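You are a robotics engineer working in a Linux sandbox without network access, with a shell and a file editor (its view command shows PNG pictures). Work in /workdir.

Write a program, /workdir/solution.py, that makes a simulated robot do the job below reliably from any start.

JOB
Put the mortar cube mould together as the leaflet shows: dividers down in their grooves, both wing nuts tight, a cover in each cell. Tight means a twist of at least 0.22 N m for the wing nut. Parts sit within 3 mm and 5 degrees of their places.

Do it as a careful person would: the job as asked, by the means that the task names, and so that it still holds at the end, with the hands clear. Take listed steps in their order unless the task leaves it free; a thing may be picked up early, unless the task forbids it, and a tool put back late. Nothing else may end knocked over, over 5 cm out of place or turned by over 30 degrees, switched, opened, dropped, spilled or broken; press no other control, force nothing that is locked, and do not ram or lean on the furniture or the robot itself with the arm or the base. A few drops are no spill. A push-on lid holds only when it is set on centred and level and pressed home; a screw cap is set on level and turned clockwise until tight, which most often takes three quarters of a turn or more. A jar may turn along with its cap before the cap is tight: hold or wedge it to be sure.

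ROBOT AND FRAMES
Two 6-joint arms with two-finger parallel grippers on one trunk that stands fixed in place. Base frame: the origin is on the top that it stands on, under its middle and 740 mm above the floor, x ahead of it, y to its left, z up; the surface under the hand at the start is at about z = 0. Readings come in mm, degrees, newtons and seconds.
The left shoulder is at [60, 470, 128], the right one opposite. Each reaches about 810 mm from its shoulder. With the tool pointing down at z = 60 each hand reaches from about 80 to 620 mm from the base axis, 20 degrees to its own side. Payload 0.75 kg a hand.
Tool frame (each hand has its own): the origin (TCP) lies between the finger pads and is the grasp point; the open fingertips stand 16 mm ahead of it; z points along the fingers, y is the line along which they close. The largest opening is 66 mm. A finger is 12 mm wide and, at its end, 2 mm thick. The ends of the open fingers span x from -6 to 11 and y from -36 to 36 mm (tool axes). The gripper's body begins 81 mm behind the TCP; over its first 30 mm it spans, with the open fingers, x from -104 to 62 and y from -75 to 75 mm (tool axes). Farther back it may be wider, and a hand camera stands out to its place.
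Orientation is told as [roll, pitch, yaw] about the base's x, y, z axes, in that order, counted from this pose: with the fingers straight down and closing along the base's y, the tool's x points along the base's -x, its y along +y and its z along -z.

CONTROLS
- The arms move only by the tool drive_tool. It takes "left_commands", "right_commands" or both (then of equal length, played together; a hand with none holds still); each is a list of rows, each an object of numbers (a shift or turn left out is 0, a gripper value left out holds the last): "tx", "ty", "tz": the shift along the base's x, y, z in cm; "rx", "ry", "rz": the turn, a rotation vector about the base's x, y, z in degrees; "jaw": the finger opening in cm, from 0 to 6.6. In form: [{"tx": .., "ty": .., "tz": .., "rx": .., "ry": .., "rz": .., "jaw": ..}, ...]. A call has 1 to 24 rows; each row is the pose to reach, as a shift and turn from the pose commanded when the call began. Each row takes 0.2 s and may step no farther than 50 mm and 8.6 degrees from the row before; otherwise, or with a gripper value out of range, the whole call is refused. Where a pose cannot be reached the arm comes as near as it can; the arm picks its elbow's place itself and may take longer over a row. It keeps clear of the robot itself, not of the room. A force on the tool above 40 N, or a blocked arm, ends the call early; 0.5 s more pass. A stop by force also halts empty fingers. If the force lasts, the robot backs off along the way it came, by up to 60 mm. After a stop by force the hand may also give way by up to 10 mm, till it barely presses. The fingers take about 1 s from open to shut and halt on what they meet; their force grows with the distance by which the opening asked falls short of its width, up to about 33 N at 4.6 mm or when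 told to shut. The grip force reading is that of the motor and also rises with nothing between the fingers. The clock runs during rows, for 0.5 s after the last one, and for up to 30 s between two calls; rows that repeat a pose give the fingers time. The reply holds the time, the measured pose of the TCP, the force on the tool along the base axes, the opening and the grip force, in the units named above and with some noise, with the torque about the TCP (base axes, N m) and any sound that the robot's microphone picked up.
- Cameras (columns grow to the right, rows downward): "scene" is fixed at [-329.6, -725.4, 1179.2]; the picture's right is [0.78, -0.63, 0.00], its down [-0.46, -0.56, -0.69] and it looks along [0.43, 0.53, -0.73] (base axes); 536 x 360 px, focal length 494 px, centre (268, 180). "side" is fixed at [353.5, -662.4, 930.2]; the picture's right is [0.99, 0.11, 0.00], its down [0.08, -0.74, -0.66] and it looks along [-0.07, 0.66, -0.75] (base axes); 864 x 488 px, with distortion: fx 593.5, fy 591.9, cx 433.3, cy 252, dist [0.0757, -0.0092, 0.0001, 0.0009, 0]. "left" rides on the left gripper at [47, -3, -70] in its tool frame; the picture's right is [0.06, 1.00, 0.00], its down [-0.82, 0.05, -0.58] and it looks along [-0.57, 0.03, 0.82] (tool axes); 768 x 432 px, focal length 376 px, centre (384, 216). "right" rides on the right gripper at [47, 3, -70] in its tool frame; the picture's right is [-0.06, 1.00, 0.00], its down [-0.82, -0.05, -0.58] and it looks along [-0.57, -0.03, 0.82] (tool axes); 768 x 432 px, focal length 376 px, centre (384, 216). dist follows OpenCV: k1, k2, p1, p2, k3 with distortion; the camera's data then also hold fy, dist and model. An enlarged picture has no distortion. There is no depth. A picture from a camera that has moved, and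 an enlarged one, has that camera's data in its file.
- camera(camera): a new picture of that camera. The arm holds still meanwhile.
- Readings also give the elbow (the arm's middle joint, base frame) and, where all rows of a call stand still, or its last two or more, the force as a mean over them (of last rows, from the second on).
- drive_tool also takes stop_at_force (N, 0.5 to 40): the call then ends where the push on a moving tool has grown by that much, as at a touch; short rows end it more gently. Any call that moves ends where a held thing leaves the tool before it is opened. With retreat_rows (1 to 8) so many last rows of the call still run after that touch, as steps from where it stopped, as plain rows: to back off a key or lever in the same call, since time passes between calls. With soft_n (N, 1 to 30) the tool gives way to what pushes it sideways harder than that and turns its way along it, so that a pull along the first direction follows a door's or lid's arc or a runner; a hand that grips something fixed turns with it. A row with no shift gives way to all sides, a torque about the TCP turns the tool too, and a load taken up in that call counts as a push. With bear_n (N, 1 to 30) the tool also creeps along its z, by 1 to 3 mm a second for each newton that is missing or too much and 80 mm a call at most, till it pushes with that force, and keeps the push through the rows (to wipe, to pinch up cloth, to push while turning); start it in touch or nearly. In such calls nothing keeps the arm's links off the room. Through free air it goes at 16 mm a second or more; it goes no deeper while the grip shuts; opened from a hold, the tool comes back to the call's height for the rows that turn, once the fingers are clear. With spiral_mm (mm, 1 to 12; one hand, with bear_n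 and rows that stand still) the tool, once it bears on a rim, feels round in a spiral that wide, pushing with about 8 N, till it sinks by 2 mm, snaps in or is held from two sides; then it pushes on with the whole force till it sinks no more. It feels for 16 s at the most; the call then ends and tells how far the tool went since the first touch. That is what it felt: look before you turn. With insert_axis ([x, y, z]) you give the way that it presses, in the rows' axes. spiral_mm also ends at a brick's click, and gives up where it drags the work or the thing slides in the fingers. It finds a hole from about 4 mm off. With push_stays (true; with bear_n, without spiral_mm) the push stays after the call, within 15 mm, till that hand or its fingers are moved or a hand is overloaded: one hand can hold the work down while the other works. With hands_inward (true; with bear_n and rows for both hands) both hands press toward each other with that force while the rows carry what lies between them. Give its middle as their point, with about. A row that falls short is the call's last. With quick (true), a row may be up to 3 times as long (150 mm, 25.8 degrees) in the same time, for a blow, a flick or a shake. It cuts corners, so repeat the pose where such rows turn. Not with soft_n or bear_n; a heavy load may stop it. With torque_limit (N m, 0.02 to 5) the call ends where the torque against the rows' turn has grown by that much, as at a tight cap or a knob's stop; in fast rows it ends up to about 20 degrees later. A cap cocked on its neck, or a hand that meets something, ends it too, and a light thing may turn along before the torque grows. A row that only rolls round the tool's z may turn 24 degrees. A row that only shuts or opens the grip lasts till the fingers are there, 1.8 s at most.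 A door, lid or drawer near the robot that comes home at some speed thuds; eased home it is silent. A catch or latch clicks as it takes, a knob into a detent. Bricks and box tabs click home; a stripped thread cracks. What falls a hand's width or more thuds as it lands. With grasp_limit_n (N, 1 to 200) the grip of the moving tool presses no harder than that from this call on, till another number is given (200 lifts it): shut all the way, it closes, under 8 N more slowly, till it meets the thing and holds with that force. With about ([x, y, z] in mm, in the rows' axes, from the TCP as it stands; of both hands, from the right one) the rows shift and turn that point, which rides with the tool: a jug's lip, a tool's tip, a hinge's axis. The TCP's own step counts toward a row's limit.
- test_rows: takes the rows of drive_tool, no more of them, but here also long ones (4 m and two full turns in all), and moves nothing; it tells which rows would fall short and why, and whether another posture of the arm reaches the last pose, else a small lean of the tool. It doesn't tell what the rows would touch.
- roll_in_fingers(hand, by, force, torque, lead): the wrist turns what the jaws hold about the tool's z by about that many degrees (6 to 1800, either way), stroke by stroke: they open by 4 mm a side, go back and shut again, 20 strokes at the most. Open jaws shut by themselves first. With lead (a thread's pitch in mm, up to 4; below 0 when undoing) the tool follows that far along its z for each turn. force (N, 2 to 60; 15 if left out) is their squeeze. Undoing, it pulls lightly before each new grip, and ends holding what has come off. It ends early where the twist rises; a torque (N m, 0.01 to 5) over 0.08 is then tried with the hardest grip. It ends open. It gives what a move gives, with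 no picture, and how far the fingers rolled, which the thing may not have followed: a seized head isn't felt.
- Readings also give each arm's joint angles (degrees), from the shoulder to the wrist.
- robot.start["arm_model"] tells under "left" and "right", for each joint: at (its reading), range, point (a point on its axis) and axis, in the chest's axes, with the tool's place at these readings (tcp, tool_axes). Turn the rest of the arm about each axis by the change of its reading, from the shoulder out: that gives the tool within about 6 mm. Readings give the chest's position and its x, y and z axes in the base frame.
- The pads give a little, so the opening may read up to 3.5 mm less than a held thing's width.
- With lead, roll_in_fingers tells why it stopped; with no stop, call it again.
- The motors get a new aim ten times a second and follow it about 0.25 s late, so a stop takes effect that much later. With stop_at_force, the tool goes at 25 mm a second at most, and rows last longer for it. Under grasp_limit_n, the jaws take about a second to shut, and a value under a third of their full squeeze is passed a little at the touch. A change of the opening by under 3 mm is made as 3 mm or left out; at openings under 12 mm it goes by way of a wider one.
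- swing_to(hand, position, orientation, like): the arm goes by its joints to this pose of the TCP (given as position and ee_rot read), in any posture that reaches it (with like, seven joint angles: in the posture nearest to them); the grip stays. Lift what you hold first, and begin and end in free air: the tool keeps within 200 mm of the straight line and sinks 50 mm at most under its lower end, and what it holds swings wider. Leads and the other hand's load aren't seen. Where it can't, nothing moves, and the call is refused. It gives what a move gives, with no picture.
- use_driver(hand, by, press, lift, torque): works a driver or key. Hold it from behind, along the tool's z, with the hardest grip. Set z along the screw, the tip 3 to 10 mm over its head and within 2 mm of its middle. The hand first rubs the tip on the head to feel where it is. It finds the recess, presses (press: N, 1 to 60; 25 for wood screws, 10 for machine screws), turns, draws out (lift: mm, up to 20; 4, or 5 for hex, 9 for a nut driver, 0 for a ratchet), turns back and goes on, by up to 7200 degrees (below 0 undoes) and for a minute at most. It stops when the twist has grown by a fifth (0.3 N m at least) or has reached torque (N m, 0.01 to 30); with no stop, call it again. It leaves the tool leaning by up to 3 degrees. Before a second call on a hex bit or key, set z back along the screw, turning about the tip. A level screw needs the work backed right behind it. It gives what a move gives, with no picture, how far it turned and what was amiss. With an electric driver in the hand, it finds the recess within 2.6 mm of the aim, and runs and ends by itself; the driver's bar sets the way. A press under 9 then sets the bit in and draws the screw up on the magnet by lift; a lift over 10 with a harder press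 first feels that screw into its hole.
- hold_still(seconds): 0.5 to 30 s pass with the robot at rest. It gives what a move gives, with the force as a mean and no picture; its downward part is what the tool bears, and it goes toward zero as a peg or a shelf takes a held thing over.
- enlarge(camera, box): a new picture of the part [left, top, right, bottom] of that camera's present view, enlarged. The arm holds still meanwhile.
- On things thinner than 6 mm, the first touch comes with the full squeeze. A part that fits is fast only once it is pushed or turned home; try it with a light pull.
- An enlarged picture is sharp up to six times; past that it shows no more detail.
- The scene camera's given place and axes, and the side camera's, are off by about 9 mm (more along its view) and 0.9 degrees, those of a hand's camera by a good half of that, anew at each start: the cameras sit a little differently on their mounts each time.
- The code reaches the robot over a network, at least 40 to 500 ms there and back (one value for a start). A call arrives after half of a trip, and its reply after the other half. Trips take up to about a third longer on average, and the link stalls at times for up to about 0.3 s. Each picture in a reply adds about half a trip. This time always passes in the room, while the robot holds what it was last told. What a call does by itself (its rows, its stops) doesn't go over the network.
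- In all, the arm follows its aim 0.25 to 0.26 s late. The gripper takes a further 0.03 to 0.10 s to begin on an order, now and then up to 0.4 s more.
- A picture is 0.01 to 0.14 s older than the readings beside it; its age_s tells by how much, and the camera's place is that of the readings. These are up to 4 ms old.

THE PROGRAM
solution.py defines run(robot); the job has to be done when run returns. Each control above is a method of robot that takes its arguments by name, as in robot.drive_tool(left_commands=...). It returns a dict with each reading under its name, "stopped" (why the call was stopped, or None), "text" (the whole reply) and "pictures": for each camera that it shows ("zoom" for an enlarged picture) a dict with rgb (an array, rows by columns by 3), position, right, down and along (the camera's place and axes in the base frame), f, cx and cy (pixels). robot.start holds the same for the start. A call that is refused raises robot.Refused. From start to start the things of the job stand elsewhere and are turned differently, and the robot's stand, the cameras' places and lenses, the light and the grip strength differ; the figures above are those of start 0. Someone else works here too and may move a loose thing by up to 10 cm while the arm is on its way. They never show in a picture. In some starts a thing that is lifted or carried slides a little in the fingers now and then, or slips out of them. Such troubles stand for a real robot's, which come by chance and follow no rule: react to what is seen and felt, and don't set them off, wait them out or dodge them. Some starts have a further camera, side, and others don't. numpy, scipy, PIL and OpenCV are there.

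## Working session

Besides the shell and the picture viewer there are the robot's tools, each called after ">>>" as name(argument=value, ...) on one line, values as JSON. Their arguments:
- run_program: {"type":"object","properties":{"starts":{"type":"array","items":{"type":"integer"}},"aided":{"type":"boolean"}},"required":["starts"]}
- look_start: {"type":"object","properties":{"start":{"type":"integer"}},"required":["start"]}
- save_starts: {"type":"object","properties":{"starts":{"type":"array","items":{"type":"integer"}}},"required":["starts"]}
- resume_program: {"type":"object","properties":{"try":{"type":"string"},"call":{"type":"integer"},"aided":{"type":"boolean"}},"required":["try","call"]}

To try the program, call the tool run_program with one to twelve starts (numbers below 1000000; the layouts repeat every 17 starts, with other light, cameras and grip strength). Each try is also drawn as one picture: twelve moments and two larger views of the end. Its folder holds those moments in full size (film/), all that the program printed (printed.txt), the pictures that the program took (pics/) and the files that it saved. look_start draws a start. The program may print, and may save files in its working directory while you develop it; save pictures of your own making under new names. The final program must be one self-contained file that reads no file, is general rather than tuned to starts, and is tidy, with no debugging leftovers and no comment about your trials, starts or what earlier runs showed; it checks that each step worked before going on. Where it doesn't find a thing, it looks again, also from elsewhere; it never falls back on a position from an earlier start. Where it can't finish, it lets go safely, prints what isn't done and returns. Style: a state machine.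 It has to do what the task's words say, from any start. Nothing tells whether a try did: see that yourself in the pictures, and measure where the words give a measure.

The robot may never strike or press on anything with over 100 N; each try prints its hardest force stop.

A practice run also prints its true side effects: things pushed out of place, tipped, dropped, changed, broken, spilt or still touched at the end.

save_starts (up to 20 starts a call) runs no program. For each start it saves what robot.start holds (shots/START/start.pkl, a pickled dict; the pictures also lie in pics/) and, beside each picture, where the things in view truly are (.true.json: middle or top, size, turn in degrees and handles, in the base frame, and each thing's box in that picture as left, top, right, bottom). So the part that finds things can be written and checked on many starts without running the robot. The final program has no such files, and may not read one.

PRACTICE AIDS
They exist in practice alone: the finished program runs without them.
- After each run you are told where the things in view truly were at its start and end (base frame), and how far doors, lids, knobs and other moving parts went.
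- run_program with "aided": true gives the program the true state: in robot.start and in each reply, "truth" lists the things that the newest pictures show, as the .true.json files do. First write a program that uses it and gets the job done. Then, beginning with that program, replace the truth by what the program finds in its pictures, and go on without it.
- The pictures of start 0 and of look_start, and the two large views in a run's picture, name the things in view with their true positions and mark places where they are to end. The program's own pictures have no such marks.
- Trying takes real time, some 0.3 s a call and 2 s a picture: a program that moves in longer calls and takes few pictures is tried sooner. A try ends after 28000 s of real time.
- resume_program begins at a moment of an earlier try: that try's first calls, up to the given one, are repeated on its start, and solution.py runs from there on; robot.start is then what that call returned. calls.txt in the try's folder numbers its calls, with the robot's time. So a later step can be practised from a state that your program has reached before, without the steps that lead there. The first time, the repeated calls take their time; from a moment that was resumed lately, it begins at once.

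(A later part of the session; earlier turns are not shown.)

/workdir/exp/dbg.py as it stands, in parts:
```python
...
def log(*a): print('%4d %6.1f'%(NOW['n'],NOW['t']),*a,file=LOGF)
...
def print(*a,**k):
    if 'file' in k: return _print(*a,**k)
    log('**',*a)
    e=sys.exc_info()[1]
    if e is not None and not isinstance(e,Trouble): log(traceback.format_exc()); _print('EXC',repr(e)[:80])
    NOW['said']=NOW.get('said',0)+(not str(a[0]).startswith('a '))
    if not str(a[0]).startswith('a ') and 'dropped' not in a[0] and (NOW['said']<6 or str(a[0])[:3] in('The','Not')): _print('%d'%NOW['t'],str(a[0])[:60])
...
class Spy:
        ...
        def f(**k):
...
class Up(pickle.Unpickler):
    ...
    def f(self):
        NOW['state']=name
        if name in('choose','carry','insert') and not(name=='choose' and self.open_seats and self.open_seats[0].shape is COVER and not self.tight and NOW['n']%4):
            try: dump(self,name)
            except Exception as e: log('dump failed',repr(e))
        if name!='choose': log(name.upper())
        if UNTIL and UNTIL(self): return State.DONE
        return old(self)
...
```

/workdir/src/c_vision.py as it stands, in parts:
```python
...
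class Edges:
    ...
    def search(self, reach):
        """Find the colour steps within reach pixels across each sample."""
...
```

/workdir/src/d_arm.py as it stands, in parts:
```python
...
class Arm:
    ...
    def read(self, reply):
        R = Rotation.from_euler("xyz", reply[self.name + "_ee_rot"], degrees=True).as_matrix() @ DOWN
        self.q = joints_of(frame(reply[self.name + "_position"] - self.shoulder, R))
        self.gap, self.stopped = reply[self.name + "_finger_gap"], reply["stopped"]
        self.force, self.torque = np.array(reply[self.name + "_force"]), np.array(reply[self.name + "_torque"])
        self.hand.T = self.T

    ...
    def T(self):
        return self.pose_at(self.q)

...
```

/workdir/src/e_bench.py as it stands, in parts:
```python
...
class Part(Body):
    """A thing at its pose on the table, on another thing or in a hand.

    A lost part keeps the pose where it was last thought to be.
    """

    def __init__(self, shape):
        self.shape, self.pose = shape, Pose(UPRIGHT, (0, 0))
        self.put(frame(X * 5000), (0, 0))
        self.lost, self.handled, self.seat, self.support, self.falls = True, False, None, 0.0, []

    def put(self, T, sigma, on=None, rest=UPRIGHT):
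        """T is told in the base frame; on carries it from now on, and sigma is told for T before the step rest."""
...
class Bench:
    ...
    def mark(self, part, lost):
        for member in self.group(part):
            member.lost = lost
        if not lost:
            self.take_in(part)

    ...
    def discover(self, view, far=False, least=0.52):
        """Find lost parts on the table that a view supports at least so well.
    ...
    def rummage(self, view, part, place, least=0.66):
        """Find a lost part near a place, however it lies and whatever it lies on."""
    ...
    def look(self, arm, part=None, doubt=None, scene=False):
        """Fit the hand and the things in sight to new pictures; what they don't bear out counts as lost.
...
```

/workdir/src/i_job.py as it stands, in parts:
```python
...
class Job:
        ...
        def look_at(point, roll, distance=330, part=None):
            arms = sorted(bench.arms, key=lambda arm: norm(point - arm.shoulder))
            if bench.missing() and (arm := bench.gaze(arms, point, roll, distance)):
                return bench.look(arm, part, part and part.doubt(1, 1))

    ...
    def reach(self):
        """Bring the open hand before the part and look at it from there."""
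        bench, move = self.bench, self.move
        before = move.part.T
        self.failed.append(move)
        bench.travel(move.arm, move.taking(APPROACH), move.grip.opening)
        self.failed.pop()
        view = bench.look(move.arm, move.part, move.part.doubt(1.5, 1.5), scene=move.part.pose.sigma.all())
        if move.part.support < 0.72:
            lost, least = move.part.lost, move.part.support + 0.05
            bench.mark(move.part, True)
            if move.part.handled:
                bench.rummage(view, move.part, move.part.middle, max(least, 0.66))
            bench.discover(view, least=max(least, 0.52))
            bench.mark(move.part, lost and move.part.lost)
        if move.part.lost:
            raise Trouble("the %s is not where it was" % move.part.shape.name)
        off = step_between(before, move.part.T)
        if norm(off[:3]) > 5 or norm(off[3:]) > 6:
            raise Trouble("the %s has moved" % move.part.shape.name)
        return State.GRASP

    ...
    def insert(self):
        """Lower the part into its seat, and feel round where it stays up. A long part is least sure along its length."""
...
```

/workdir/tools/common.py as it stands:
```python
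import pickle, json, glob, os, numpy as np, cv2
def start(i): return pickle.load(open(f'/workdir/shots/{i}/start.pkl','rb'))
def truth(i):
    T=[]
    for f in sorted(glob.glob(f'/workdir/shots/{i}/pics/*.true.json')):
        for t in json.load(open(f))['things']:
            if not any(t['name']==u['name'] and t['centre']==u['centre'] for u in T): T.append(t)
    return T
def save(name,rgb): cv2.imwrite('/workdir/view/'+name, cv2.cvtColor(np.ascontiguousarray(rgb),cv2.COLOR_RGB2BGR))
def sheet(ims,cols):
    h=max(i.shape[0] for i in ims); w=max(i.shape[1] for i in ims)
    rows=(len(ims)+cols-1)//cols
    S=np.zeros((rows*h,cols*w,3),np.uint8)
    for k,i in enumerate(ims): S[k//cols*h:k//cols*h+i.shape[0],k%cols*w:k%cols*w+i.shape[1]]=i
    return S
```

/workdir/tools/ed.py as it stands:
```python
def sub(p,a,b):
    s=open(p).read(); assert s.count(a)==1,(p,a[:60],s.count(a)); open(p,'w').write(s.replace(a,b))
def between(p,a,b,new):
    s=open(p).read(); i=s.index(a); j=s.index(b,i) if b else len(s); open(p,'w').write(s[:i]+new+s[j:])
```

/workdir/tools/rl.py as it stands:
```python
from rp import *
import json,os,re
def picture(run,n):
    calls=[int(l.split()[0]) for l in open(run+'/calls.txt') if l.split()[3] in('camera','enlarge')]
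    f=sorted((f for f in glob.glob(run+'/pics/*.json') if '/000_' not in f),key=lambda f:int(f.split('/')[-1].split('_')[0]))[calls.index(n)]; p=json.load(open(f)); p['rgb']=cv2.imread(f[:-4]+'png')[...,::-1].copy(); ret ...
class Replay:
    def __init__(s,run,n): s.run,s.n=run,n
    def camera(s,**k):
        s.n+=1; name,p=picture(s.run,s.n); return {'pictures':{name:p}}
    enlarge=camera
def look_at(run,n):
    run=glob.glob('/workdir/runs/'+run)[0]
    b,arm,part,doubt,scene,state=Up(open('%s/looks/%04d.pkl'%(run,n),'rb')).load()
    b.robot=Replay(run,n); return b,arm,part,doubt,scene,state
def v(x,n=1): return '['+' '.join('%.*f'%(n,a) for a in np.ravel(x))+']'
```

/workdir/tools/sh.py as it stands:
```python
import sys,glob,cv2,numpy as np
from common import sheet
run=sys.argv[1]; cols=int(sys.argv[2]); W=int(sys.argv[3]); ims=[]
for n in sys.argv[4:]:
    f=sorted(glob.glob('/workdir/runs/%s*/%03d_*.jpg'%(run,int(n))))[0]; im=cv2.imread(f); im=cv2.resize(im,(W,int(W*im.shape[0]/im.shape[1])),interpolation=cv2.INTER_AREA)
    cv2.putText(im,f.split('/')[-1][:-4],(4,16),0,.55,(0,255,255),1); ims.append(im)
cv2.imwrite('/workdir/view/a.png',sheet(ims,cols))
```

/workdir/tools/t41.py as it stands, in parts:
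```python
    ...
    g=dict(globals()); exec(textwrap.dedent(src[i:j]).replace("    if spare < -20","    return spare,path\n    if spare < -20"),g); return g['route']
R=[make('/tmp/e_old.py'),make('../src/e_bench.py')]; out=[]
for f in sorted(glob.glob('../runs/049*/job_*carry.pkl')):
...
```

>>> run_program(starts=[232,233,234,235,236,237,238,239,240,241])

```text
start 232: the program ran to its end; ended at 2893 s after 1300 calls; force stops 0; side effects: none; picture: runs/066_start232/film.png
truly, at the start (base frame, mm): mould plate middle [324.0, 127.0, 49.0], turned -91.0 degrees; mould wall middle [496.0, 126.0, 25.0], turned -87.0 degrees; mould wall middle [319.0, -285.0, 25.0], turned 4.0 degrees; divider middle [271.0, 463.0, 31.0], turned -117.0 degrees; divider middle [255.0, 431.0, 31.0], turned -117.0 degrees; divider middle [238.0, 399.0, 31.0], turned -117.0 degrees; divider middle [222.0, 367.0, 31.0], turned -117.0 degrees; filling collar middle [365.0, -198.0, 10.0], turned 4.0 degrees; spacer middle [421.0, 183.0, 10.0], turned -98.0 degrees; spacer middle [149.0, -2.0, 10.0], turned -8.0 degrees; cell cover middle [598.0, 472.0, 20.0], turned 84.0 degrees; cell cover middle [402.0, 325.0, 20.0], turned 156.0 degrees; cell cover middle [200.0, 271.0, 20.0], turned -36.0 degrees; wing nut middle [176.0, 144.0, 9.0], turned -39.0 degrees; wing nut middle [208.0, -24.0, 9.0], turned 55.0 degrees; pier brick middle [438.0, -359.0, 17.0], turned 93.0 degrees
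truly, at the end (base frame, mm): mould plate middle [324.0, 127.0, 49.0], turned -91.0 degrees; mould wall middle [356.0, 126.0, 39.0], turned -91.0 degrees; mould wall middle [291.0, 127.0, 39.0], turned 89.0 degrees; divider middle [324.0, 155.0, 39.0], turned -91.0 degrees; divider middle [324.0, 98.0, 39.0], turned -91.0 degrees; divider middle [323.0, 42.0, 39.0], turned 89.0 degrees; divider middle [324.0, 211.0, 39.0], turned -91.0 degrees; filling collar middle [324.0, 126.0, 74.0], turned -91.0 degrees; spacer middle [326.0, 253.0, 80.0], turned 45.0 degrees; spacer middle [322.0, 1.0, 80.0], turned 64.0 degrees; cell cover middle [324.0, 184.0, 78.0], turned 179.0 degrees; cell cover middle [323.0, 127.0, 78.0], turned 89.0 degrees; cell cover middle [322.0, 71.0, 78.0], turned 90.0 degrees; wing nut middle [322.0, 1.0, 102.0], turned -37.0 degrees; wing nut middle [326.0, 253.0, 102.0], turned 87.0 degrees; keystone middle [474.0, -780.0, 36.0], turned -95.0 degrees
1077 reach: the wing nut is not where it was
1098 reach: the wing nut is not where it was
1129 grasp: the fingers do not get round the wing nut
1169 reach: the wing nut has moved
1213 grasp: the fingers do not get round the wing nut
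1454 DROP wing nut
1555 DROP wing nut
2892 The mould is together.

start 233: the program ran to its end; ended at 2204 s after 1266 calls; force stops 0; side effects: none; picture: runs/066_start233/film.png
truly, at the start (base frame, mm): mould plate middle [352.0, 65.0, 49.0], turned -90.0 degrees; mould wall middle [229.0, 156.0, 25.0], turned 96.0 degrees; mould wall middle [446.0, -80.0, 25.0], turned 96.0 degrees; divider middle [130.0, 305.0, 31.0], turned -85.0 degrees; divider middle [133.0, 269.0, 31.0], turned -85.0 degrees; divider middle [137.0, 233.0, 31.0], turned -85.0 degrees; divider middle [140.0, 198.0, 31.0], turned -85.0 degrees; filling collar middle [543.0, -294.0, 10.0], turned 2.0 degrees; spacer middle [298.0, -124.0, 10.0], turned 38.0 degrees; spacer middle [162.0, -90.0, 10.0], turned 140.0 degrees; cell cover middle [320.0, 489.0, 20.0], turned 99.0 degrees; cell cover middle [328.0, 300.0, 20.0], turned 23.0 degrees; cell cover middle [460.0, 295.0, 20.0], turned 119.0 degrees; wing nut middle [468.0, 145.0, 9.0], turned -36.0 degrees; wing nut middle [505.0, -206.0, 9.0], turned 103.0 degrees; pier brick middle [438.0, -409.0, 17.0], turned 93.0 degrees
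truly, at the end (base frame, mm): mould plate middle [352.0, 65.0, 49.0], turned -90.0 degrees; mould wall middle [320.0, 65.0, 39.0], turned 90.0 degrees; mould wall middle [384.0, 65.0, 39.0], turned -90.0 degrees; divider middle [352.0, 148.0, 39.0], turned -90.0 degrees; divider middle [353.0, -20.0, 39.0], turned 90.0 degrees; divider middle [353.0, 36.0, 39.0], turned 90.0 degrees; divider middle [353.0, 93.0, 39.0], turned 90.0 degrees; filling collar middle [352.0, 64.0, 74.0], turned 90.0 degrees; spacer middle [352.0, -61.0, 80.0], turned 23.0 degrees; spacer middle [352.0, 191.0, 80.0], turned 109.0 degrees; cell cover middle [353.0, 7.0, 78.0], turned -90.0 degrees; cell cover middle [351.0, 121.0, 78.0], turned 90.0 degrees; cell cover middle [352.0, 64.0, 78.0], turned 0.0 degrees; wing nut middle [352.0, 191.0, 102.0], turned -59.0 degrees; wing nut middle [352.0, -61.0, 102.0], turned 74.0 degrees; keystone middle [474.0, -830.0, 36.0], turned -95.0 degrees
1016 DROP wing nut
1221 DROP wing nut
2039 reach: the cover has moved
2203 The mould is together.

start 234: the program ran to its end; ended at 2299 s after 1172 calls; force stops 0; side effects: none; picture: runs/066_start234/film.png
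truly, at the start (base frame, mm): mould plate middle [360.0, 67.0, 49.0], turned -93.0 degrees; mould wall middle [474.0, 210.0, 25.0], turned -91.0 degrees; mould wall middle [494.0, -75.0, 25.0], turned 84.0 degrees; divider middle [396.0, 372.0, 31.0], turned -124.0 degrees; divider middle [375.0, 342.0, 31.0], turned -124.0 degrees; divider middle [355.0, 313.0, 31.0], turned -124.0 degrees; divider middle [335.0, 283.0, 31.0], turned -124.0 degrees; filling collar middle [296.0, -276.0, 10.0], turned 15.0 degrees; spacer middle [138.0, 89.0, 10.0], turned 56.0 degrees; spacer middle [256.0, -29.0, 10.0], turned -142.0 degrees; cell cover middle [144.0, 164.0, 20.0], turned -96.0 degrees; cell cover middle [228.0, 206.0, 20.0], turned -50.0 degrees; cell cover middle [210.0, 291.0, 20.0], turned -102.0 degrees; wing nut middle [371.0, -155.0, 9.0], turned 114.0 degrees; wing nut middle [221.0, 119.0, 9.0], turned -104.0 degrees; pier brick middle [438.0, -409.0, 17.0], turned 93.0 degrees
truly, at the end (base frame, mm): mould plate middle [360.0, 67.0, 49.0], turned -93.0 degrees; mould wall middle [328.0, 68.0, 39.0], turned 87.0 degrees; mould wall middle [392.0, 65.0, 39.0], turned -93.0 degrees; divider middle [362.0, 94.0, 39.0], turned 87.0 degrees; divider middle [359.0, 38.0, 39.0], turned 87.0 degrees; divider middle [365.0, 150.0, 39.0], turned -93.0 degrees; divider middle [355.0, -17.0, 39.0], turned -93.0 degrees; filling collar middle [360.0, 66.0, 74.0], turned -93.0 degrees; spacer middle [368.0, 192.0, 80.0], turned 78.0 degrees; spacer middle [353.0, -60.0, 80.0], turned 34.0 degrees; cell cover middle [364.0, 123.0, 78.0], turned -4.0 degrees; cell cover middle [361.0, 66.0, 78.0], turned 177.0 degrees; cell cover middle [357.0, 10.0, 78.0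], turned 86.0 degrees; wing nut middle [353.0, -59.0, 102.0], turned 158.0 degrees; wing nut middle [368.0, 193.0, 102.0], turned 161.0 degrees; keystone middle [474.0, -830.0, 36.0], turned -95.0 degrees
690 insert: the divider has slid in the fingers
1051 DROP wing nut
1228 DROP wing nut
2299 The mould is together.

start 235: the program ran to its end; ended at 1760 s after 1037 calls; force stops 0; side effects: none; picture: runs/066_start235/film.png
truly, at the start (base frame, mm): mould plate middle [213.0, 44.0, 49.0], turned 1.0 degrees; mould wall middle [447.0, 239.0, 25.0], turned -95.0 degrees; mould wall middle [468.0, -4.0, 25.0], turned -90.0 degrees; divider middle [344.0, 286.0, 31.0], turned -112.0 degrees; divider middle [331.0, 252.0, 31.0], turned -112.0 degrees; divider middle [317.0, 219.0, 31.0], turned -112.0 degrees; divider middle [304.0, 186.0, 31.0], turned -112.0 degrees; filling collar middle [289.0, -236.0, 10.0], turned 11.0 degrees; spacer middle [144.0, 202.0, 10.0], turned 150.0 degrees; spacer middle [397.0, -35.0, 10.0], turned 90.0 degrees; cell cover middle [243.0, 447.0, 20.0], turned -150.0 degrees; cell cover middle [416.0, 573.0, 20.0], turned -38.0 degrees; cell cover middle [419.0, 414.0, 20.0], turned -128.0 degrees; wing nut middle [225.0, -53.0, 9.0], turned -2.0 degrees; wing nut middle [493.0, 221.0, 9.0], turned -94.0 degrees; pier brick middle [438.0, -359.0, 17.0], turned 93.0 degrees
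truly, at the end (base frame, mm): mould plate middle [213.0, 43.0, 49.0], turned 1.0 degrees; mould wall middle [211.0, 75.0, 39.0], turned 1.0 degrees; mould wall middle [213.0, 11.0, 39.0], turned -179.0 degrees; divider middle [128.0, 41.0, 39.0], turned 1.0 degrees; divider middle [296.0, 45.0, 39.0], turned 1.0 degrees; divider middle [185.0, 42.0, 39.0], turned -179.0 degrees; divider middle [241.0, 43.0, 39.0], turned -179.0 degrees; filling collar middle [213.0, 44.0, 74.0], turned -179.0 degrees; spacer middle [339.0, 47.0, 80.0], turned 82.0 degrees; spacer middle [87.0, 41.0, 80.0], turned 166.0 degrees; cell cover middle [156.0, 42.0, 78.0], turned -88.0 degrees; cell cover middle [212.0, 43.0, 78.0], turned 91.0 degrees; cell cover middle [268.0, 44.0, 78.0], turned -88.0 degrees; wing nut middle [87.0, 40.0, 102.0], turned 130.0 degrees; wing nut middle [339.0, 47.0, 102.0], turned -139.0 degrees; keystone middle [474.0, -780.0, 36.0], turned -95.0 degrees
734 DROP wing nut
846 DROP wing nut
1525 tighten: the fingers came down on a wing
1759 The mould is together.

start 236: the program ran to its end; ended at 1941 s after 1106 calls; force stops 0; side effects: none; picture: runs/066_start236/film.png
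truly, at the start (base frame, mm): mould plate middle [359.0, 66.0, 49.0], turned -88.0 degrees; mould wall middle [486.0, 204.0, 25.0], turned -80.0 degrees; mould wall middle [453.0, -59.0, 25.0], turned 91.0 degrees; divider middle [324.0, 372.0, 31.0], turned -61.0 degrees; divider middle [342.0, 341.0, 31.0], turned -61.0 degrees; divider middle [360.0, 309.0, 31.0], turned -61.0 degrees; divider middle [377.0, 278.0, 31.0], turned -61.0 degrees; filling collar middle [353.0, -240.0, 10.0], turned 5.0 degrees; spacer middle [226.0, -30.0, 10.0], turned 153.0 degrees; spacer middle [502.0, -125.0, 10.0], turned -53.0 degrees; cell cover middle [276.0, 460.0, 20.0], turned 66.0 degrees; cell cover middle [221.0, 364.0, 20.0], turned -179.0 degrees; cell cover middle [408.0, 498.0, 20.0], turned 98.0 degrees; wing nut middle [131.0, -122.0, 9.0], turned -145.0 degrees; wing nut middle [196.0, -117.0, 9.0], turned -138.0 degrees; pier brick middle [438.0, -409.0, 17.0], turned 93.0 degrees
truly, at the end (base frame, mm): mould plate middle [360.0, 66.0, 49.0], turned -88.0 degrees; mould wall middle [327.0, 65.0, 39.0], turned 91.0 degrees; mould wall middle [392.0, 67.0, 39.0], turned -88.0 degrees; divider middle [362.0, -19.0, 39.0], turned 92.0 degrees; divider middle [358.0, 150.0, 39.0], turned -89.0 degrees; divider middle [361.0, 37.0, 39.0], turned 92.0 degrees; divider middle [359.0, 94.0, 39.0], turned -89.0 degrees; filling collar middle [359.0, 67.0, 74.0], turned 92.0 degrees; spacer middle [356.0, 192.0, 80.0], turned -3.0 degrees; spacer middle [363.0, -60.0, 80.0], turned 27.0 degrees; cell cover middle [358.0, 122.0, 78.0], turned 92.0 degrees; cell cover middle [362.0, 9.0, 78.0], turned 1.0 degrees; cell cover middle [360.0, 65.0, 78.0], turned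 2.0 degrees; wing nut middle [356.0, 192.0, 102.0], turned -70.0 degrees; wing nut middle [363.0, -60.0, 102.0], turned 27.0 degrees; keystone middle [474.0, -830.0, 36.0], turned -95.0 degrees
610 insert: the collar has slid in the fingers
842 DROP wing nut
977 DROP wing nut
1941 The mould is together.

start 237: the program ran to its end; ended at 2220 s after 1167 calls; force stops 0; side effects: none; picture: runs/066_start237/film.png
truly, at the start (base frame, mm): mould plate middle [308.0, 121.0, 49.0], turned -95.0 degrees; mould wall middle [133.0, 233.0, 25.0], turned -112.0 degrees; mould wall middle [488.0, -25.0, 25.0], turned 102.0 degrees; divider middle [283.0, 419.0, 31.0], turned -94.0 degrees; divider middle [280.0, 383.0, 31.0], turned -94.0 degrees; divider middle [278.0, 347.0, 31.0], turned -94.0 degrees; divider middle [276.0, 311.0, 31.0], turned -94.0 degrees; filling collar middle [447.0, -240.0, 10.0], turned 11.0 degrees; spacer middle [499.0, 162.0, 10.0], turned 18.0 degrees; spacer middle [170.0, -77.0, 10.0], turned -47.0 degrees; cell cover middle [380.0, 342.0, 20.0], turned 60.0 degrees; cell cover middle [615.0, 441.0, 20.0], turned -13.0 degrees; cell cover middle [406.0, 456.0, 20.0], turned -121.0 degrees; wing nut middle [412.0, -41.0, 9.0], turned -109.0 degrees; wing nut middle [170.0, 29.0, 9.0], turned 43.0 degrees; pier brick middle [438.0, -359.0, 17.0], turned 93.0 degrees
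truly, at the end (base frame, mm): mould plate middle [308.0, 121.0, 49.0], turned -95.0 degrees; mould wall middle [341.0, 118.0, 39.0], turned -95.0 degrees; mould wall middle [276.0, 123.0, 39.0], turned 85.0 degrees; divider middle [300.0, 37.0, 39.0], turned 85.0 degrees; divider middle [315.0, 204.0, 39.0], turned -95.0 degrees; divider middle [306.0, 92.0, 39.0], turned -95.0 degrees; divider middle [311.0, 148.0, 39.0], turned -95.0 degrees; filling collar middle [308.0, 121.0, 74.0], turned 85.0 degrees; spacer middle [319.0, 247.0, 80.0], turned 137.0 degrees; spacer middle [297.0, -5.0, 80.0], turned -128.0 degrees; cell cover middle [313.0, 176.0, 78.0], turned -5.0 degrees; cell cover middle [303.0, 65.0, 78.0], turned -5.0 degrees; cell cover middle [309.0, 120.0, 78.0], turned -95.0 degrees; wing nut middle [319.0, 246.0, 102.0], turned 115.0 degrees; wing nut middle [297.0, -5.0, 102.0], turned -89.0 degrees; keystone middle [474.0, -780.0, 36.0], turned -95.0 degrees
162 reach: the wall has moved
590 reach: the collar is not where it was
864 DROP wing nut
944 DROP wing nut
1157 reach: the wing nut has moved
2220 The mould is together.

start 238: the program ran to its end; ended at 2075 s after 1121 calls; force stops 0; side effects: none; picture: runs/066_start238/film.png
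truly, at the start (base frame, mm): mould plate middle [352.0, 115.0, 49.0], turned -90.0 degrees; mould wall middle [521.0, 466.0, 25.0], turned -107.0 degrees; mould wall middle [478.0, 70.0, 25.0], turned 98.0 degrees; divider middle [217.0, 392.0, 31.0], turned -107.0 degrees; divider middle [206.0, 357.0, 31.0], turned -107.0 degrees; divider middle [196.0, 323.0, 31.0], turned -107.0 degrees; divider middle [186.0, 288.0, 31.0], turned -107.0 degrees; filling collar middle [284.0, -204.0, 10.0], turned -9.0 degrees; spacer middle [266.0, -26.0, 10.0], turned 116.0 degrees; spacer middle [472.0, -130.0, 10.0], turned -40.0 degrees; cell cover middle [217.0, 177.0, 20.0], turned -115.0 degrees; cell cover middle [298.0, 357.0, 20.0], turned 1.0 degrees; cell cover middle [387.0, 325.0, 20.0], turned 111.0 degrees; wing nut middle [151.0, 59.0, 9.0], turned -149.0 degrees; wing nut middle [416.0, -89.0, 9.0], turned -52.0 degrees; pier brick middle [438.0, -359.0, 17.0], turned 93.0 degrees
truly, at the end (base frame, mm): mould plate middle [352.0, 115.0, 49.0], turned -90.0 degrees; mould wall middle [384.0, 115.0, 39.0], turned -90.0 degrees; mould wall middle [320.0, 115.0, 39.0], turned 90.0 degrees; divider middle [352.0, 31.0, 39.0], turned 90.0 degrees; divider middle [352.0, 198.0, 39.0], turned 90.0 degrees; divider middle [352.0, 143.0, 39.0], turned -90.0 degrees; divider middle [353.0, 86.0, 39.0], turned -90.0 degrees; filling collar middle [352.0, 115.0, 74.0], turned 90.0 degrees; spacer middle [352.0, 240.0, 80.0], turned 42.0 degrees; spacer middle [351.0, -11.0, 80.0], turned 6.0 degrees; cell cover middle [351.0, 171.0, 78.0], turned 180.0 degrees; cell cover middle [351.0, 58.0, 78.0], turned 89.0 degrees; cell cover middle [353.0, 116.0, 78.0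], turned 0.0 degrees; wing nut middle [352.0, 241.0, 102.0], turned -126.0 degrees; wing nut middle [352.0, -11.0, 102.0], turned 79.0 degrees; keystone middle [474.0, -780.0, 36.0], turned -95.0 degrees
836 DROP wing nut
945 DROP wing nut
2075 The mould is together.

start 239: the program ran to its end; ended at 2508 s after 1177 calls; force stops 0; side effects: none; picture: runs/066_start239/film.png
truly, at the start (base frame, mm): mould plate middle [369.0, 120.0, 49.0], turned -86.0 degrees; mould wall middle [531.0, 373.0, 25.0], turned 4.0 degrees; mould wall middle [511.0, -5.0, 25.0], turned 92.0 degrees; divider middle [370.0, 424.0, 31.0], turned -101.0 degrees; divider middle [363.0, 389.0, 31.0], turned -101.0 degrees; divider middle [356.0, 354.0, 31.0], turned -101.0 degrees; divider middle [349.0, 318.0, 31.0], turned -101.0 degrees; filling collar middle [392.0, -194.0, 10.0], turned 3.0 degrees; spacer middle [376.0, -92.0, 10.0], turned 32.0 degrees; spacer middle [268.0, -266.0, 10.0], turned -82.0 degrees; cell cover middle [359.0, 523.0, 20.0], turned 94.0 degrees; cell cover middle [209.0, 281.0, 20.0], turned 94.0 degrees; cell cover middle [467.0, 533.0, 20.0], turned 17.0 degrees; wing nut middle [254.0, -29.0, 9.0], turned 92.0 degrees; wing nut middle [252.0, 167.0, 9.0], turned 74.0 degrees; pier brick middle [438.0, -359.0, 17.0], turned 93.0 degrees
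truly, at the end (base frame, mm): mould plate middle [369.0, 120.0, 49.0], turned -86.0 degrees; mould wall middle [401.0, 123.0, 39.0], turned -86.0 degrees; mould wall middle [337.0, 118.0, 39.0], turned 94.0 degrees; divider middle [362.0, 203.0, 39.0], turned 94.0 degrees; divider middle [372.0, 92.0, 39.0], turned -86.0 degrees; divider middle [367.0, 148.0, 39.0], turned -86.0 degrees; divider middle [375.0, 36.0, 39.0], turned 94.0 degrees; filling collar middle [368.0, 120.0, 74.0], turned 94.0 degrees; spacer middle [379.0, -5.0, 80.0], turned -78.0 degrees; spacer middle [359.0, 246.0, 80.0], turned 168.0 degrees; cell cover middle [364.0, 176.0, 78.0], turned 94.0 degrees; cell cover middle [374.0, 64.0, 78.0], turned -85.0 degrees; cell cover middle [370.0, 120.0, 78.0], turned -85.0 degrees; wing nut middle [379.0, -5.0, 102.0], turned -166.0 degrees; wing nut middle [359.0, 246.0, 102.0], turned 123.0 degrees; keystone middle [474.0, -780.0, 36.0], turned -95.0 degrees
983 DROP wing nut
1060 DROP wing nut
1114 reach: the wing nut has moved
1162 reach: the wing nut has moved
1180 choose: no way is found to take a wing nut to its place
2507 The mould is together.

start 240: the program ran to its end; ended at 3322 s after 1166 calls; force stops 0; side effects: none; picture: runs/066_start240/film.png
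truly, at the start (base frame, mm): mould plate middle [345.0, 42.0, 49.0], turned 88.0 degrees; mould wall middle [493.0, 240.0, 25.0], turned -100.0 degrees; mould wall middle [475.0, -25.0, 25.0], turned 87.0 degrees; divider middle [231.0, 402.0, 31.0], turned -71.0 degrees; divider middle [243.0, 368.0, 31.0], turned -71.0 degrees; divider middle [255.0, 334.0, 31.0], turned -71.0 degrees; divider middle [267.0, 300.0, 31.0], turned -71.0 degrees; filling collar middle [391.0, -209.0, 10.0], turned 169.0 degrees; spacer middle [230.0, 215.0, 10.0], turned 120.0 degrees; spacer middle [186.0, -112.0, 10.0], turned -54.0 degrees; cell cover middle [403.0, 310.0, 20.0], turned 8.0 degrees; cell cover middle [269.0, 485.0, 20.0], turned -111.0 degrees; cell cover middle [448.0, 521.0, 20.0], turned -17.0 degrees; wing nut middle [242.0, -32.0, 9.0], turned -150.0 degrees; wing nut middle [189.0, 114.0, 9.0], turned 159.0 degrees; pier brick middle [438.0, -359.0, 17.0], turned 93.0 degrees
truly, at the end (base frame, mm): mould plate middle [345.0, 42.0, 49.0], turned 88.0 degrees; mould wall middle [312.0, 42.0, 39.0], turned 88.0 degrees; mould wall middle [377.0, 40.0, 39.0], turned -92.0 degrees; divider middle [346.0, 125.0, 39.0], turned -92.0 degrees; divider middle [342.0, -43.0, 39.0], turned 88.0 degrees; divider middle [345.0, 13.0, 39.0], turned 88.0 degrees; divider middle [345.0, 69.0, 39.0], turned 88.0 degrees; filling collar middle [345.0, 42.0, 74.0], turned -92.0 degrees; spacer middle [348.0, 167.0, 80.0], turned -153.0 degrees; spacer middle [342.0, -84.0, 80.0], turned -163.0 degrees; cell cover middle [403.0, 310.0, 20.0], turned 8.0 degrees; cell cover middle [269.0, 485.0, 20.0], turned -111.0 degrees; cell cover middle [448.0, 521.0, 20.0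], turned -17.0 degrees; wing nut middle [349.0, 91.0, 23.0], turned 124.0 degrees; wing nut middle [341.0, -84.0, 109.0], turned 104.0 degrees; keystone middle [474.0, -780.0, 36.0], turned -95.0 degrees
296 carry: the right hand was stopped: stopped in row 11 (right 
1068 DROP wing nut
1122 DROP wing nut
1185 choose: no way is found to take a wing nut to its place
1237 choose: no way is found to take a wing nut to its place
3322 Not done: wing nut, cover, cover, cover, tightening the wing

start 241: the program ran to its end; ended at 2042 s after 1131 calls; force stops 0; side effects: none; picture: runs/066_start241/film.png
truly, at the start (base frame, mm): mould plate middle [321.0, 56.0, 49.0], turned -87.0 degrees; mould wall middle [447.0, 219.0, 25.0], turned 100.0 degrees; mould wall middle [465.0, -202.0, 25.0], turned 105.0 degrees; divider middle [291.0, 356.0, 31.0], turned -79.0 degrees; divider middle [298.0, 321.0, 31.0], turned -79.0 degrees; divider middle [305.0, 286.0, 31.0], turned -79.0 degrees; divider middle [311.0, 250.0, 31.0], turned -79.0 degrees; filling collar middle [239.0, -283.0, 10.0], turned 12.0 degrees; spacer middle [116.0, -14.0, 10.0], turned -102.0 degrees; spacer middle [448.0, 9.0, 10.0], turned 2.0 degrees; cell cover middle [113.0, 163.0, 20.0], turned 116.0 degrees; cell cover middle [430.0, 436.0, 20.0], turned -6.0 degrees; cell cover middle [574.0, 367.0, 20.0], turned 48.0 degrees; wing nut middle [466.0, 61.0, 9.0], turned 47.0 degrees; wing nut middle [451.0, -51.0, 9.0], turned -85.0 degrees; pier brick middle [438.0, -409.0, 17.0], turned 93.0 degrees
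truly, at the end (base frame, mm): mould plate middle [321.0, 56.0, 49.0], turned -87.0 degrees; mould wall middle [353.0, 58.0, 39.0], turned -87.0 degrees; mould wall middle [289.0, 55.0, 39.0], turned 93.0 degrees; divider middle [317.0, 140.0, 39.0], turned 93.0 degrees; divider middle [324.0, -27.0, 39.0], turned 93.0 degrees; divider middle [323.0, 28.0, 39.0], turned -87.0 degrees; divider middle [320.0, 84.0, 39.0], turned -87.0 degrees; filling collar middle [321.0, 56.0, 74.0], turned -87.0 degrees; spacer middle [327.0, -69.0, 80.0], turned -167.0 degrees; spacer middle [315.0, 182.0, 80.0], turned -87.0 degrees; cell cover middle [323.0, 1.0, 78.0], turned -177.0 degrees; cell cover middle [321.0, 56.0, 78.0], turned -177.0 degrees; cell cover middle [319.0, 112.0, 78.0], turned -88.0 degrees; wing nut middle [315.0, 182.0, 102.0], turned 57.0 degrees; wing nut middle [327.0, -70.0, 102.0], turned -99.0 degrees; keystone middle [474.0, -830.0, 36.0], turned -95.0 degrees
791 DROP wing nut
913 DROP wing nut
992 carry: the left hand was stopped: stopped in row 7 (left han
1151 carry: the wing nut has slid in the fingers
2041 The mould is together.
```

```bash
cd /workdir; awk '/plan wing nut/{f=1} /DROP/{f=0;exit} f' runs/066_start232/log.txt | grep -v "takes\|  slide\|route from\|RECOVER\|SEEK\|REACH\|CARRY\|discover.*\[\] missing" | sed 's/  */ /g; s/hand \[[^]]*\] //' | cut -c1-150 | head -48
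```

```text
 561 1064.0 plan wing nut right at [202 -16 9] -> SPOT [373 -156 5] tilt 10/47 q3 89/101 cost 8.9 early 0 12.1s
 565 1077.9 look#177 x3 r sup [0.53 391.89] 0.7s | wing nut [0.0 0.0 0.0 -0.0 0.0 0.0] sup [0.01 165.13 0.01] gap 57.8 
 565 1077.9 LOST wing nut [202 -16 9] [0.01 165.13]
 565 1077.9 ** reach: the wing nut is not where it was
 571 1092.1 look#178 x1 r sup [0.71 1554.77] 0.5s
 571 1092.1 discover 0.8s [('wing nut', '[105 -34 9]')] missing [] 
 573 1092.1 plan wing nut right at [105 -34 9] -> seat [326 3 97] tilt 40/50 q3 85/83 cost 4.4 early 0 0.2s
 575 1098.8 look#179 x3 r sup [0.36 249.77] 0.4s | wing nut [0.0 0.0 0.0 0.0 0.0 -0.0] sup [0.36 249.77 0.35] gap 57.8 
 575 1098.8 LOST wing nut [105 -34 9] [0.36 249.77]
 575 1098.8 ** reach: the wing nut is not where it was
 580 1108.4 look#180 x1 r sup [0.72 672.53] 0.3s
 580 1108.4 discover 0.8s [('wing nut', '[107 -40 9]')] missing [] 
 582 1108.4 plan wing nut right at [107 -40 9] -> seat [326 3 97] tilt 40/50 q3 87/83 cost 4.4 early 0 0.1s
 584 1116.0 look#181 x3 r sup [0.26 249.21] 0.4s | wing nut [0.0 0.0 0.0 0.0 0.0 -0.0] sup [0.26 249.21 0.21] gap 57.8 
 584 1116.0 GRASP
 590 1129.6 ** grasp: the fingers do not get round the wing nut
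 599 1156.2 plan wing nut left at [107 -40 9] -> seat [327 255 97] tilt 40/50 q3 64/105 cost 4.6 early 0 0.3s
 603 1169.4 look#182 x3 l sup [0.56 262.67] 0.4s | wing nut [7.1 0.2 -0.0 0.2 -10.7 -8.1] sup [0.56 262.67 0.49] gap 57.6 
 603 1169.4 ** reach: the wing nut has moved
 610 1186.7 plan wing nut right at [107 -31 9] -> seat [326 3 97] tilt 33/60 q3 100/86 cost 5.9 early 0 0.2s
 614 1201.5 look#183 x3 r sup [0.65 242.26] 0.5s | wing nut [-1.4 1.3 -0.0 0.0 -1.0 3.4] sup [0.65 242.26 0.64] gap 57.8 
 614 1201.5 GRASP
 619 1213.0 ** grasp: the fingers do not get round the wing nut
 622 1219.4 INSPECT
 629 1238.5 look#185 x1 l sup [0.86 6932.22] 1.3s | spacer [0.1 -0.3 0.3 -0.2 -0.2 -0.0] sup [0.83 260.33 0.76] gap 65.6 
 631 1238.5 look#187 x1 l sup [0.87 6931.12] 1.4s | spacer [0.2 0.1 0.5 -0.4 -0.1 0.0] sup [0.88 253.78 0.80] gap 65.6 
 634 1248.8 plan wing nut right at [107 -28 10] -> seat [326 2 97] tilt 42/50 q3 95/83 cost 5.4 early 0 0.2s
 639 1266.4 look#188 x3 r sup [0.24 253.93] 0.4s | wing nut [0.0 0.0 0.0 -0.0 0.0 -0.0] sup [0.24 253.93 0.22] gap 57.8 
 639 1266.4 GRASP
 647 1283.5 ** grasp: the fingers have missed the wing nut
 653 1291.4 plan wing nut right at [107 -28 10] -> seat [326 2 97] tilt 32/60 q3 98/86 cost 6.2 early 0 13.1s
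 657 1315.5 look#189 x3 r sup [0.52 266.36] 0.4s | wing nut [14.9 9.2 0.1 -0.3 -7.1 9.7] sup [0.57 237.11 0.54] gap 58.3 
 657 1315.5 ** reach: the wing nut has moved
 664 1334.7 plan wing nut left at [98 -15 13] -> seat [328 254 97] tilt 50/40 q3 61/105 cost 5.8 early 0 0.3s
 668 1349.4 look#190 x3 l sup [0.31 241.29] 0.4s | wing nut [0.0 -0.0 -0.0 -0.0 -0.0 -0.0] sup [0.31 241.29 0.31] gap 57.6 
 668 1349.4 LOST wing nut [98 -15 13] [0.31 241.29]
 668 1349.4 ** reach: the wing nut is not where it was
 678 1380.3 look#191 x2 r sup [0.66 828.74] 0.4s
 678 1380.3 discover 0.7s [('wing nut', '[93 -10 9]')] missing [] 
 683 1394.3 plan wing nut left at [93 -10 9] -> seat [328 254 97] tilt 40/50 q3 76/104 cost 4.5 early 0 0.2s
 686 1405.8 look#192 x3 l sup [0.27 246.83] 0.4s | wing nut [0.0 0.0 0.0 0.0 0.0 0.0] sup [0.27 246.83 0.23] gap 57.6 
 686 1405.8 GRASP
 694 1420.3 look#194 x2 l sup [0.92 420.41] 0.4s | wing nut [3.8 -0.1 3.7 -5.2 -29.2 -3.8] sup [0.92 420.41 0.90] gap 43.3 
 695 1420.3 plan wing nut left at [95 -10 39] -> SPOT [180 -96 9] tilt 69/15 q3 76/68 cost 17.0 early 4 27.6s
```

```bash
cd /workdir/tools && python sh.py 066_start232 3 520 179 180 181 182 183 188
```

```text
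(no output)
```

View /workdir/view/a.png

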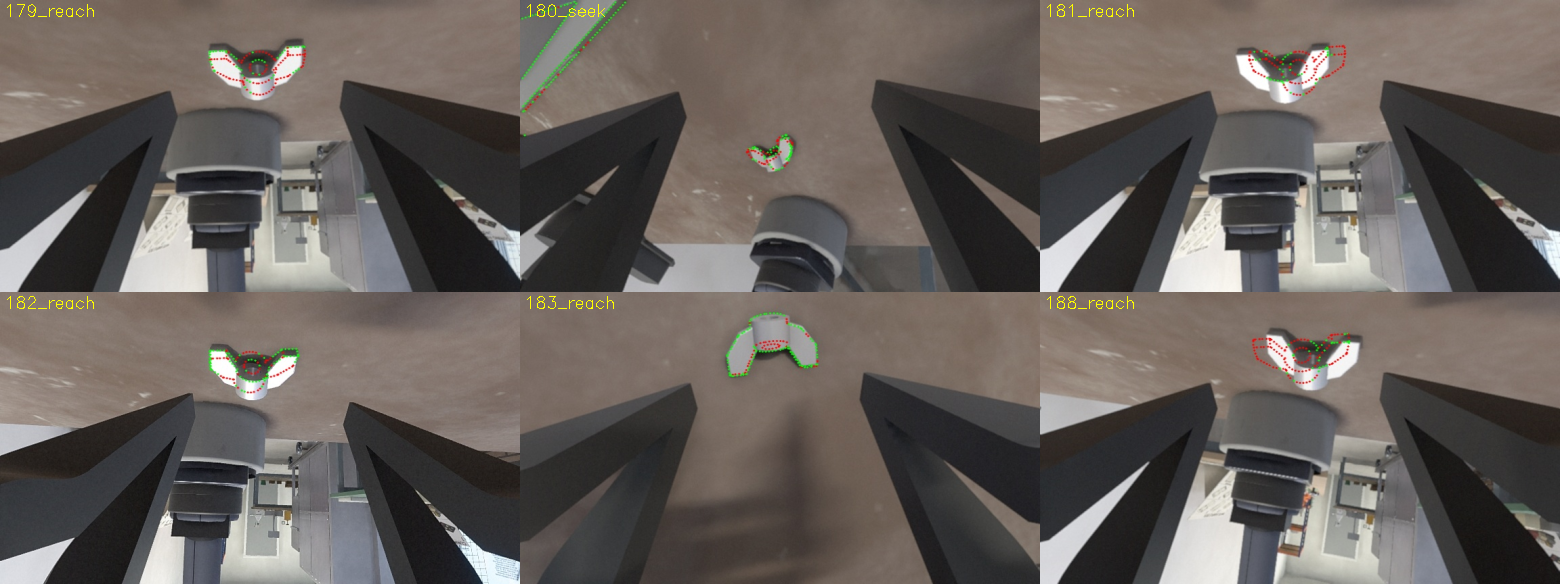

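```bash
cd /workdir && cat > tools/t47.py <<'E'
import glob,re,collections,numpy as np
D=collections.defaultdict(list)
for d in sorted(glob.glob('/workdir/runs/06[1356]*')+glob.glob('/workdir/runs/057*')):
    try: L=open(d+'/log.txt').read().split('\n')
    except: continue
    for i,l in enumerate(L):
        if l.endswith('REACH'):
            for j in range(i+1,min(i+4,len(L))):
                m=re.search(r'look#(\d+).*\| (.*?) \[.*?\] sup \[(\S+) (\S+) (\S+)\]',L[j])
                if m:
                    s=min(float(m[3]),float(m[5])+.15); nxt=' '.join(L[j+1:j+9]); ok='** grasp' not in nxt and '** reach' not in nxt
                    D[m[2]].append((s,ok,d.split('/')[-1].replace('_start','/')+'#'+m[1])); break
for k,v in D.items():
    s=np.array([x[0] for x in v]); print(k,len(s),np.percentile(s,[2,5,10,25,50]).round(2),[(x[0],int(x[1]),x[2]) for x in v if .2<x[0]<.64])
E
python tools/t47.py
```

```text
wall 109 [0.88 0.9  0.93 0.94 0.96] []
divider 186 [0.67 0.72 0.74 0.77 0.81] [(0.63, 1, '066/234#59')]
collar 52 [0.06 0.78 0.87 0.91 0.93] []
spacer 94 [0.46 0.67 0.73 0.8  0.88] [(0.52, 1, '065/230#188')]
wing nut 216 [0.07 0.14 0.26 0.85 0.9 ] [(0.3, 0, '061/199#199'), (0.27, 0, '061/199#200'), (0.25, 0, '061/199#215'), (0.36, 0, '066/232#179'), (0.26, 0, '066/232#181'), (0.56, 0, '066/232#182'), (0.24, 0, '066/232#188'), (0.57, 0, '066/232#189'), (0.31, 0, '066/232#190'), (0.27, 1, '066/232#192'), (0.44, 0, '066/237#203'), (0.25, 0, '066/240#214'), (0.21, 0, '066/240#251'), (0.22, 0, '066/240#298'), (0.26, 0, '066/240#306')]
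cover 131 [0.81 0.83 0.84 0.88 0.92] []
```

```bash
cd /workdir && sed -i 's/\bhandled\b/disturbed/g' src/*.py && python - <<'E'
import sys; sys.path.insert(0,'tools')
from ed import *
J='src/i_job.py'
sub(J,'''            bench.mark(move.part, True)
            if move.part.disturbed:''','''            move.part.disturbed |= move.part.support < 0.6
            bench.mark(move.part, True)
            if move.part.disturbed:''')
sub('src/e_bench.py','''    A lost part keeps the pose where it was last thought to be.
''','''    A lost part keeps the pose where it was last thought to be. A disturbed one may lie in any way.
''')
E
grep -n "disturbed" src/*.py | cut -c1-150; cat > tools/t48.py <<'E'
from rl import *
for a in sys.argv[1:]:
    run,n=a.split(':'); d=glob.glob('/workdir/runs/'+run)[0]; L=open(d+'/log.txt').read().split('\n')
    k=[int(l.split()[0]) for l in L if 'look#%s '%n in l][0]; k=max(c for f in os.listdir(d+'/looks') if (c:=int(f[:4]))<k)
    b,arm,part,doubt,scene,state=look_at(run,k)
    for p in b.kit: p.disturbed=getattr(p,'handled',False)
    view=b.look(arm,part,doubt,scene); s=part.support; part.disturbed=True; b.mark(part,True); was=part.middle
    try: b.rummage(view,part,part.middle,max(s+.05,.66))
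    except Exception as e:
        b.scene_view=lambda *a: copy.copy(view); b.rummage(view,part,part.middle,max(s+.05,.66))
    r=not part.lost; b.discover(view,least=max(s+.05,.52))
    print(a,'sup %.2f'%s,v(was),'rummage',r,'lost',part.lost,v(part.middle),v(part.T[2,:3],2))
E
cd tools; OMP_NUM_THREADS=1 python t48.py 066_start232:179 066_start232:181 066_start232:182 061_start199:199 061_start199:200 061_start199:215 066_start237:203
```

```text
src/e_bench.py:12:    A lost part keeps the pose where it was last thought to be. A disturbed one may lie in any way.
src/e_bench.py:18:        self.lost, self.disturbed, self.seat, self.support, self.falls = True, False, None, 0.0, []
src/e_bench.py:219:            rests = unlike(shape, rests_of(shape)) if any(p.disturbed for p in wanted) else LAID_OUT[shape]
src/i_job.py:161:                if part.lost and part.disturbed:
src/i_job.py:184:            move.part.disturbed |= move.part.support < 0.6
src/i_job.py:186:            if move.part.disturbed:
src/i_job.py:219:        arm.held, part.disturbed, self.snags = part, True, 0
066_start232:179 sup 0.49 [117.2 -33.1 9.1] rummage True lost False [116.9 -32.2 8.1] [0.00 0.87 -0.48]
066_start232:181 sup 0.45 [119.4 -39.5 9.1] rummage True lost False [117.2 -32.4 8.1] [0.00 0.87 -0.48]
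066_start232:182 sup 0.54 [119.4 -39.5 9.1] rummage True lost False [115.5 -31.5 8.1] [0.00 0.87 -0.48]
061_start199:199 sup 0.54 [441.2 -217.3 9.1] rummage True lost False [442.8 -213.0 8.1] [0.00 -0.87 -0.48]
061_start199:200 sup 0.48 [441.2 -217.3 9.1] rummage True lost False [432.6 -227.9 5.1] [0.28 0.96 -0.02]
061_start199:215 sup 0.30 [458.1 126.6 9.0] rummage True lost False [474.2 124.9 8.7] [0.26 -0.97 0.00]
066_start237:203 sup 0.46 [317.7 -1.8 33.1] rummage True lost False [311.6 -13.6 10.9] [0.40 -0.89 0.20]
```

```bash
cd /workdir && awk '/DROP/{n++} n==2{f=1} /a wing nut is in/{if(f&&++k==2)exit} f' runs/066_start239/log.txt | grep "plan\|rummage\|\*\*\|discover.*\[(\|DROP\|wing nut \[" | sed 's/  */ /g; s/hand \[[^]]*\] //' | cut -c1-150 | head -24; echo; for r in 066_start234 066_start236; do grep -n "slid in" -B12 runs/$r/log.txt | grep "entry\|lower\|look\|plan\|slid in" | cut -d- -f2- | sed 's/  */ /g; s/hand \[[^]]*\] //' | cut -c1-150; done
```

```text
 591 1060.2 DROP wing nut [192 125 68]
 594 1064.5 ** carry: dropped
 601 1073.2 rummage wing nut [192 125 68] [291 220 65] up [0.94 0.35 -0.03] yaw 106 free True 9s 
 603 1073.2 plan wing nut left at [280 216 65] -> SPOT [184 20 9] tilt 30/25 q3 93/92 cost 17.1 early 0 26.7s
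 606 1114.4 look#194 x3 l sup [0.82 3998.22] 2.4s | wing nut [-0.0 -0.0 0.0 0.0 0.0 0.0] sup [0.13 318.48 0.11] gap 26.6 
 606 1114.4 LOST wing nut [280 216 65] [0.13 318.48]
 607 1114.4 rummage wing nut [291 220 65] [305 197 90] up [0.96 -0.21 -0.19] yaw -141 free True 10s 
 607 1114.4 ** reach: the wing nut has moved
 612 1133.4 plan wing nut left at [305 209 92] -> SPOT [184 -0 9] tilt 39/25 q3 78/63 cost 17.8 early 0 23.5s
 615 1162.5 look#196 x3 l sup [0.83 5625.88] 3.2s | wing nut [0.0 0.0 0.0 0.0 0.0 -0.0] sup [0.15 355.24 0.13] gap 26.6 
 615 1162.5 LOST wing nut [305 209 92] [0.15 355.24]
 616 1162.5 rummage wing nut [305 197 90] [357 235 48] up [0.93 -0.09 -0.36] yaw -98 free True 11s 
 616 1162.5 ** reach: the wing nut has moved
 618 1180.8 ** choose: no way is found to take a wing nut to its place
 624 1217.7 rummage wing nut [357 235 48] none 10s 
 628 1236.3 rummage wing nut [357 235 48] none 10s 
 634 1259.0 rummage wing nut [357 235 48] none 11s 
 634 1259.0 discover 1.9s [('wing nut', '[209 111 14]')] missing [] 
 643 1300.3 plan wing nut right at [243 -84 4] -> SPOT [276 -153 5] tilt 19/47 q3 98/97 cost 14.7 early 0 12.8s
 648 1313.5 look#204 x1 r sup [0.81 1282.45] 0.4s | wing nut [-2.2 3.1 -2.1 4.1 0.9 0.3] sup [0.88 191.73 0.86] gap 52.1 
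 648 1313.5 ** reach: the wing nut has moved
 652 1317.6 plan wing nut right at [245 -85 9] -> SPOT [276 -153 5] tilt 18/57 q3 102/95 cost 12.4 early 0 11.4s
 655 1331.9 look#205 x1 r sup [0.83 1360.67] 0.5s | wing nut [-0.1 0.2 0.2 -0.1 0.2 0.7] sup [0.89 242.02 0.86] gap 58.1 
 665 1348.5 look#206 x1 r sup [0.81 993.95] 0.5s | wing nut [0.3 -0.0 -1.4 -0.7 0.2 -0.5] sup [0.87 204.41 0.84] gap 43.0 

 395 677.4 look#126 x1 l sup [0.81 1630.74] 0.6s | divider [-0.8 0.1 0.7 0.1 -1.9 0.3] sup [0.82 118.56 0.80] gap 5.4 
 395 677.4 entry [-0.4 -2.3 43.5 -2.1 0.6 -0.1]
 398 681.3 look#127 x1 l sup [0.83 1645.84] 0.7s | divider [-0.6 0.2 0.4 0.0 -1.4 0.4] sup [0.83 119.53 0.82] gap 5.4 
 401 685.7 look#129 x3 l sup [0.79 1632.13] 1.8s | divider [2.1 0.1 -5.6 0.5 30.2 -0.8] sup [0.85 135.43 0.79] gap 5.4 
 401 685.7 lower False [0.9 13.1 38.4 30.7 0.4 1.5] F [0.8 -6.5 12.5]
 404 690.1 look#131 x1 l sup [0.80 1537.07] 0.7s | divider [-0.2 0.1 -0.5 0.2 2.5 -0.5] sup [0.77 133.58 0.76] gap 5.4 
268: 404 690.1 ** insert: the divider has slid in the fingers
 413 595.7 look#135 x1 r sup [0.91 2583.63] 0.8s | collar [0.4 0.1 0.0 -0.5 0.1 -0.2] sup [0.96 337.47 0.64] gap 3.5 
 419 601.8 look#137 x1 r sup [0.91 2762.36] 0.9s | collar [-0.0 0.1 0.0 -0.5 -6.0 -0.0] sup [0.95 345.38 0.94] gap 3.5 
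 425 610.6 look#139 x1 r sup [0.91 2681.30] 0.8s | collar [-0.4 0.1 0.2 -0.9 -3.0 -0.2] sup [0.93 355.12 0.90] gap 3.5 
278: 425 610.6 ** insert: the collar has slid in the fingers
```

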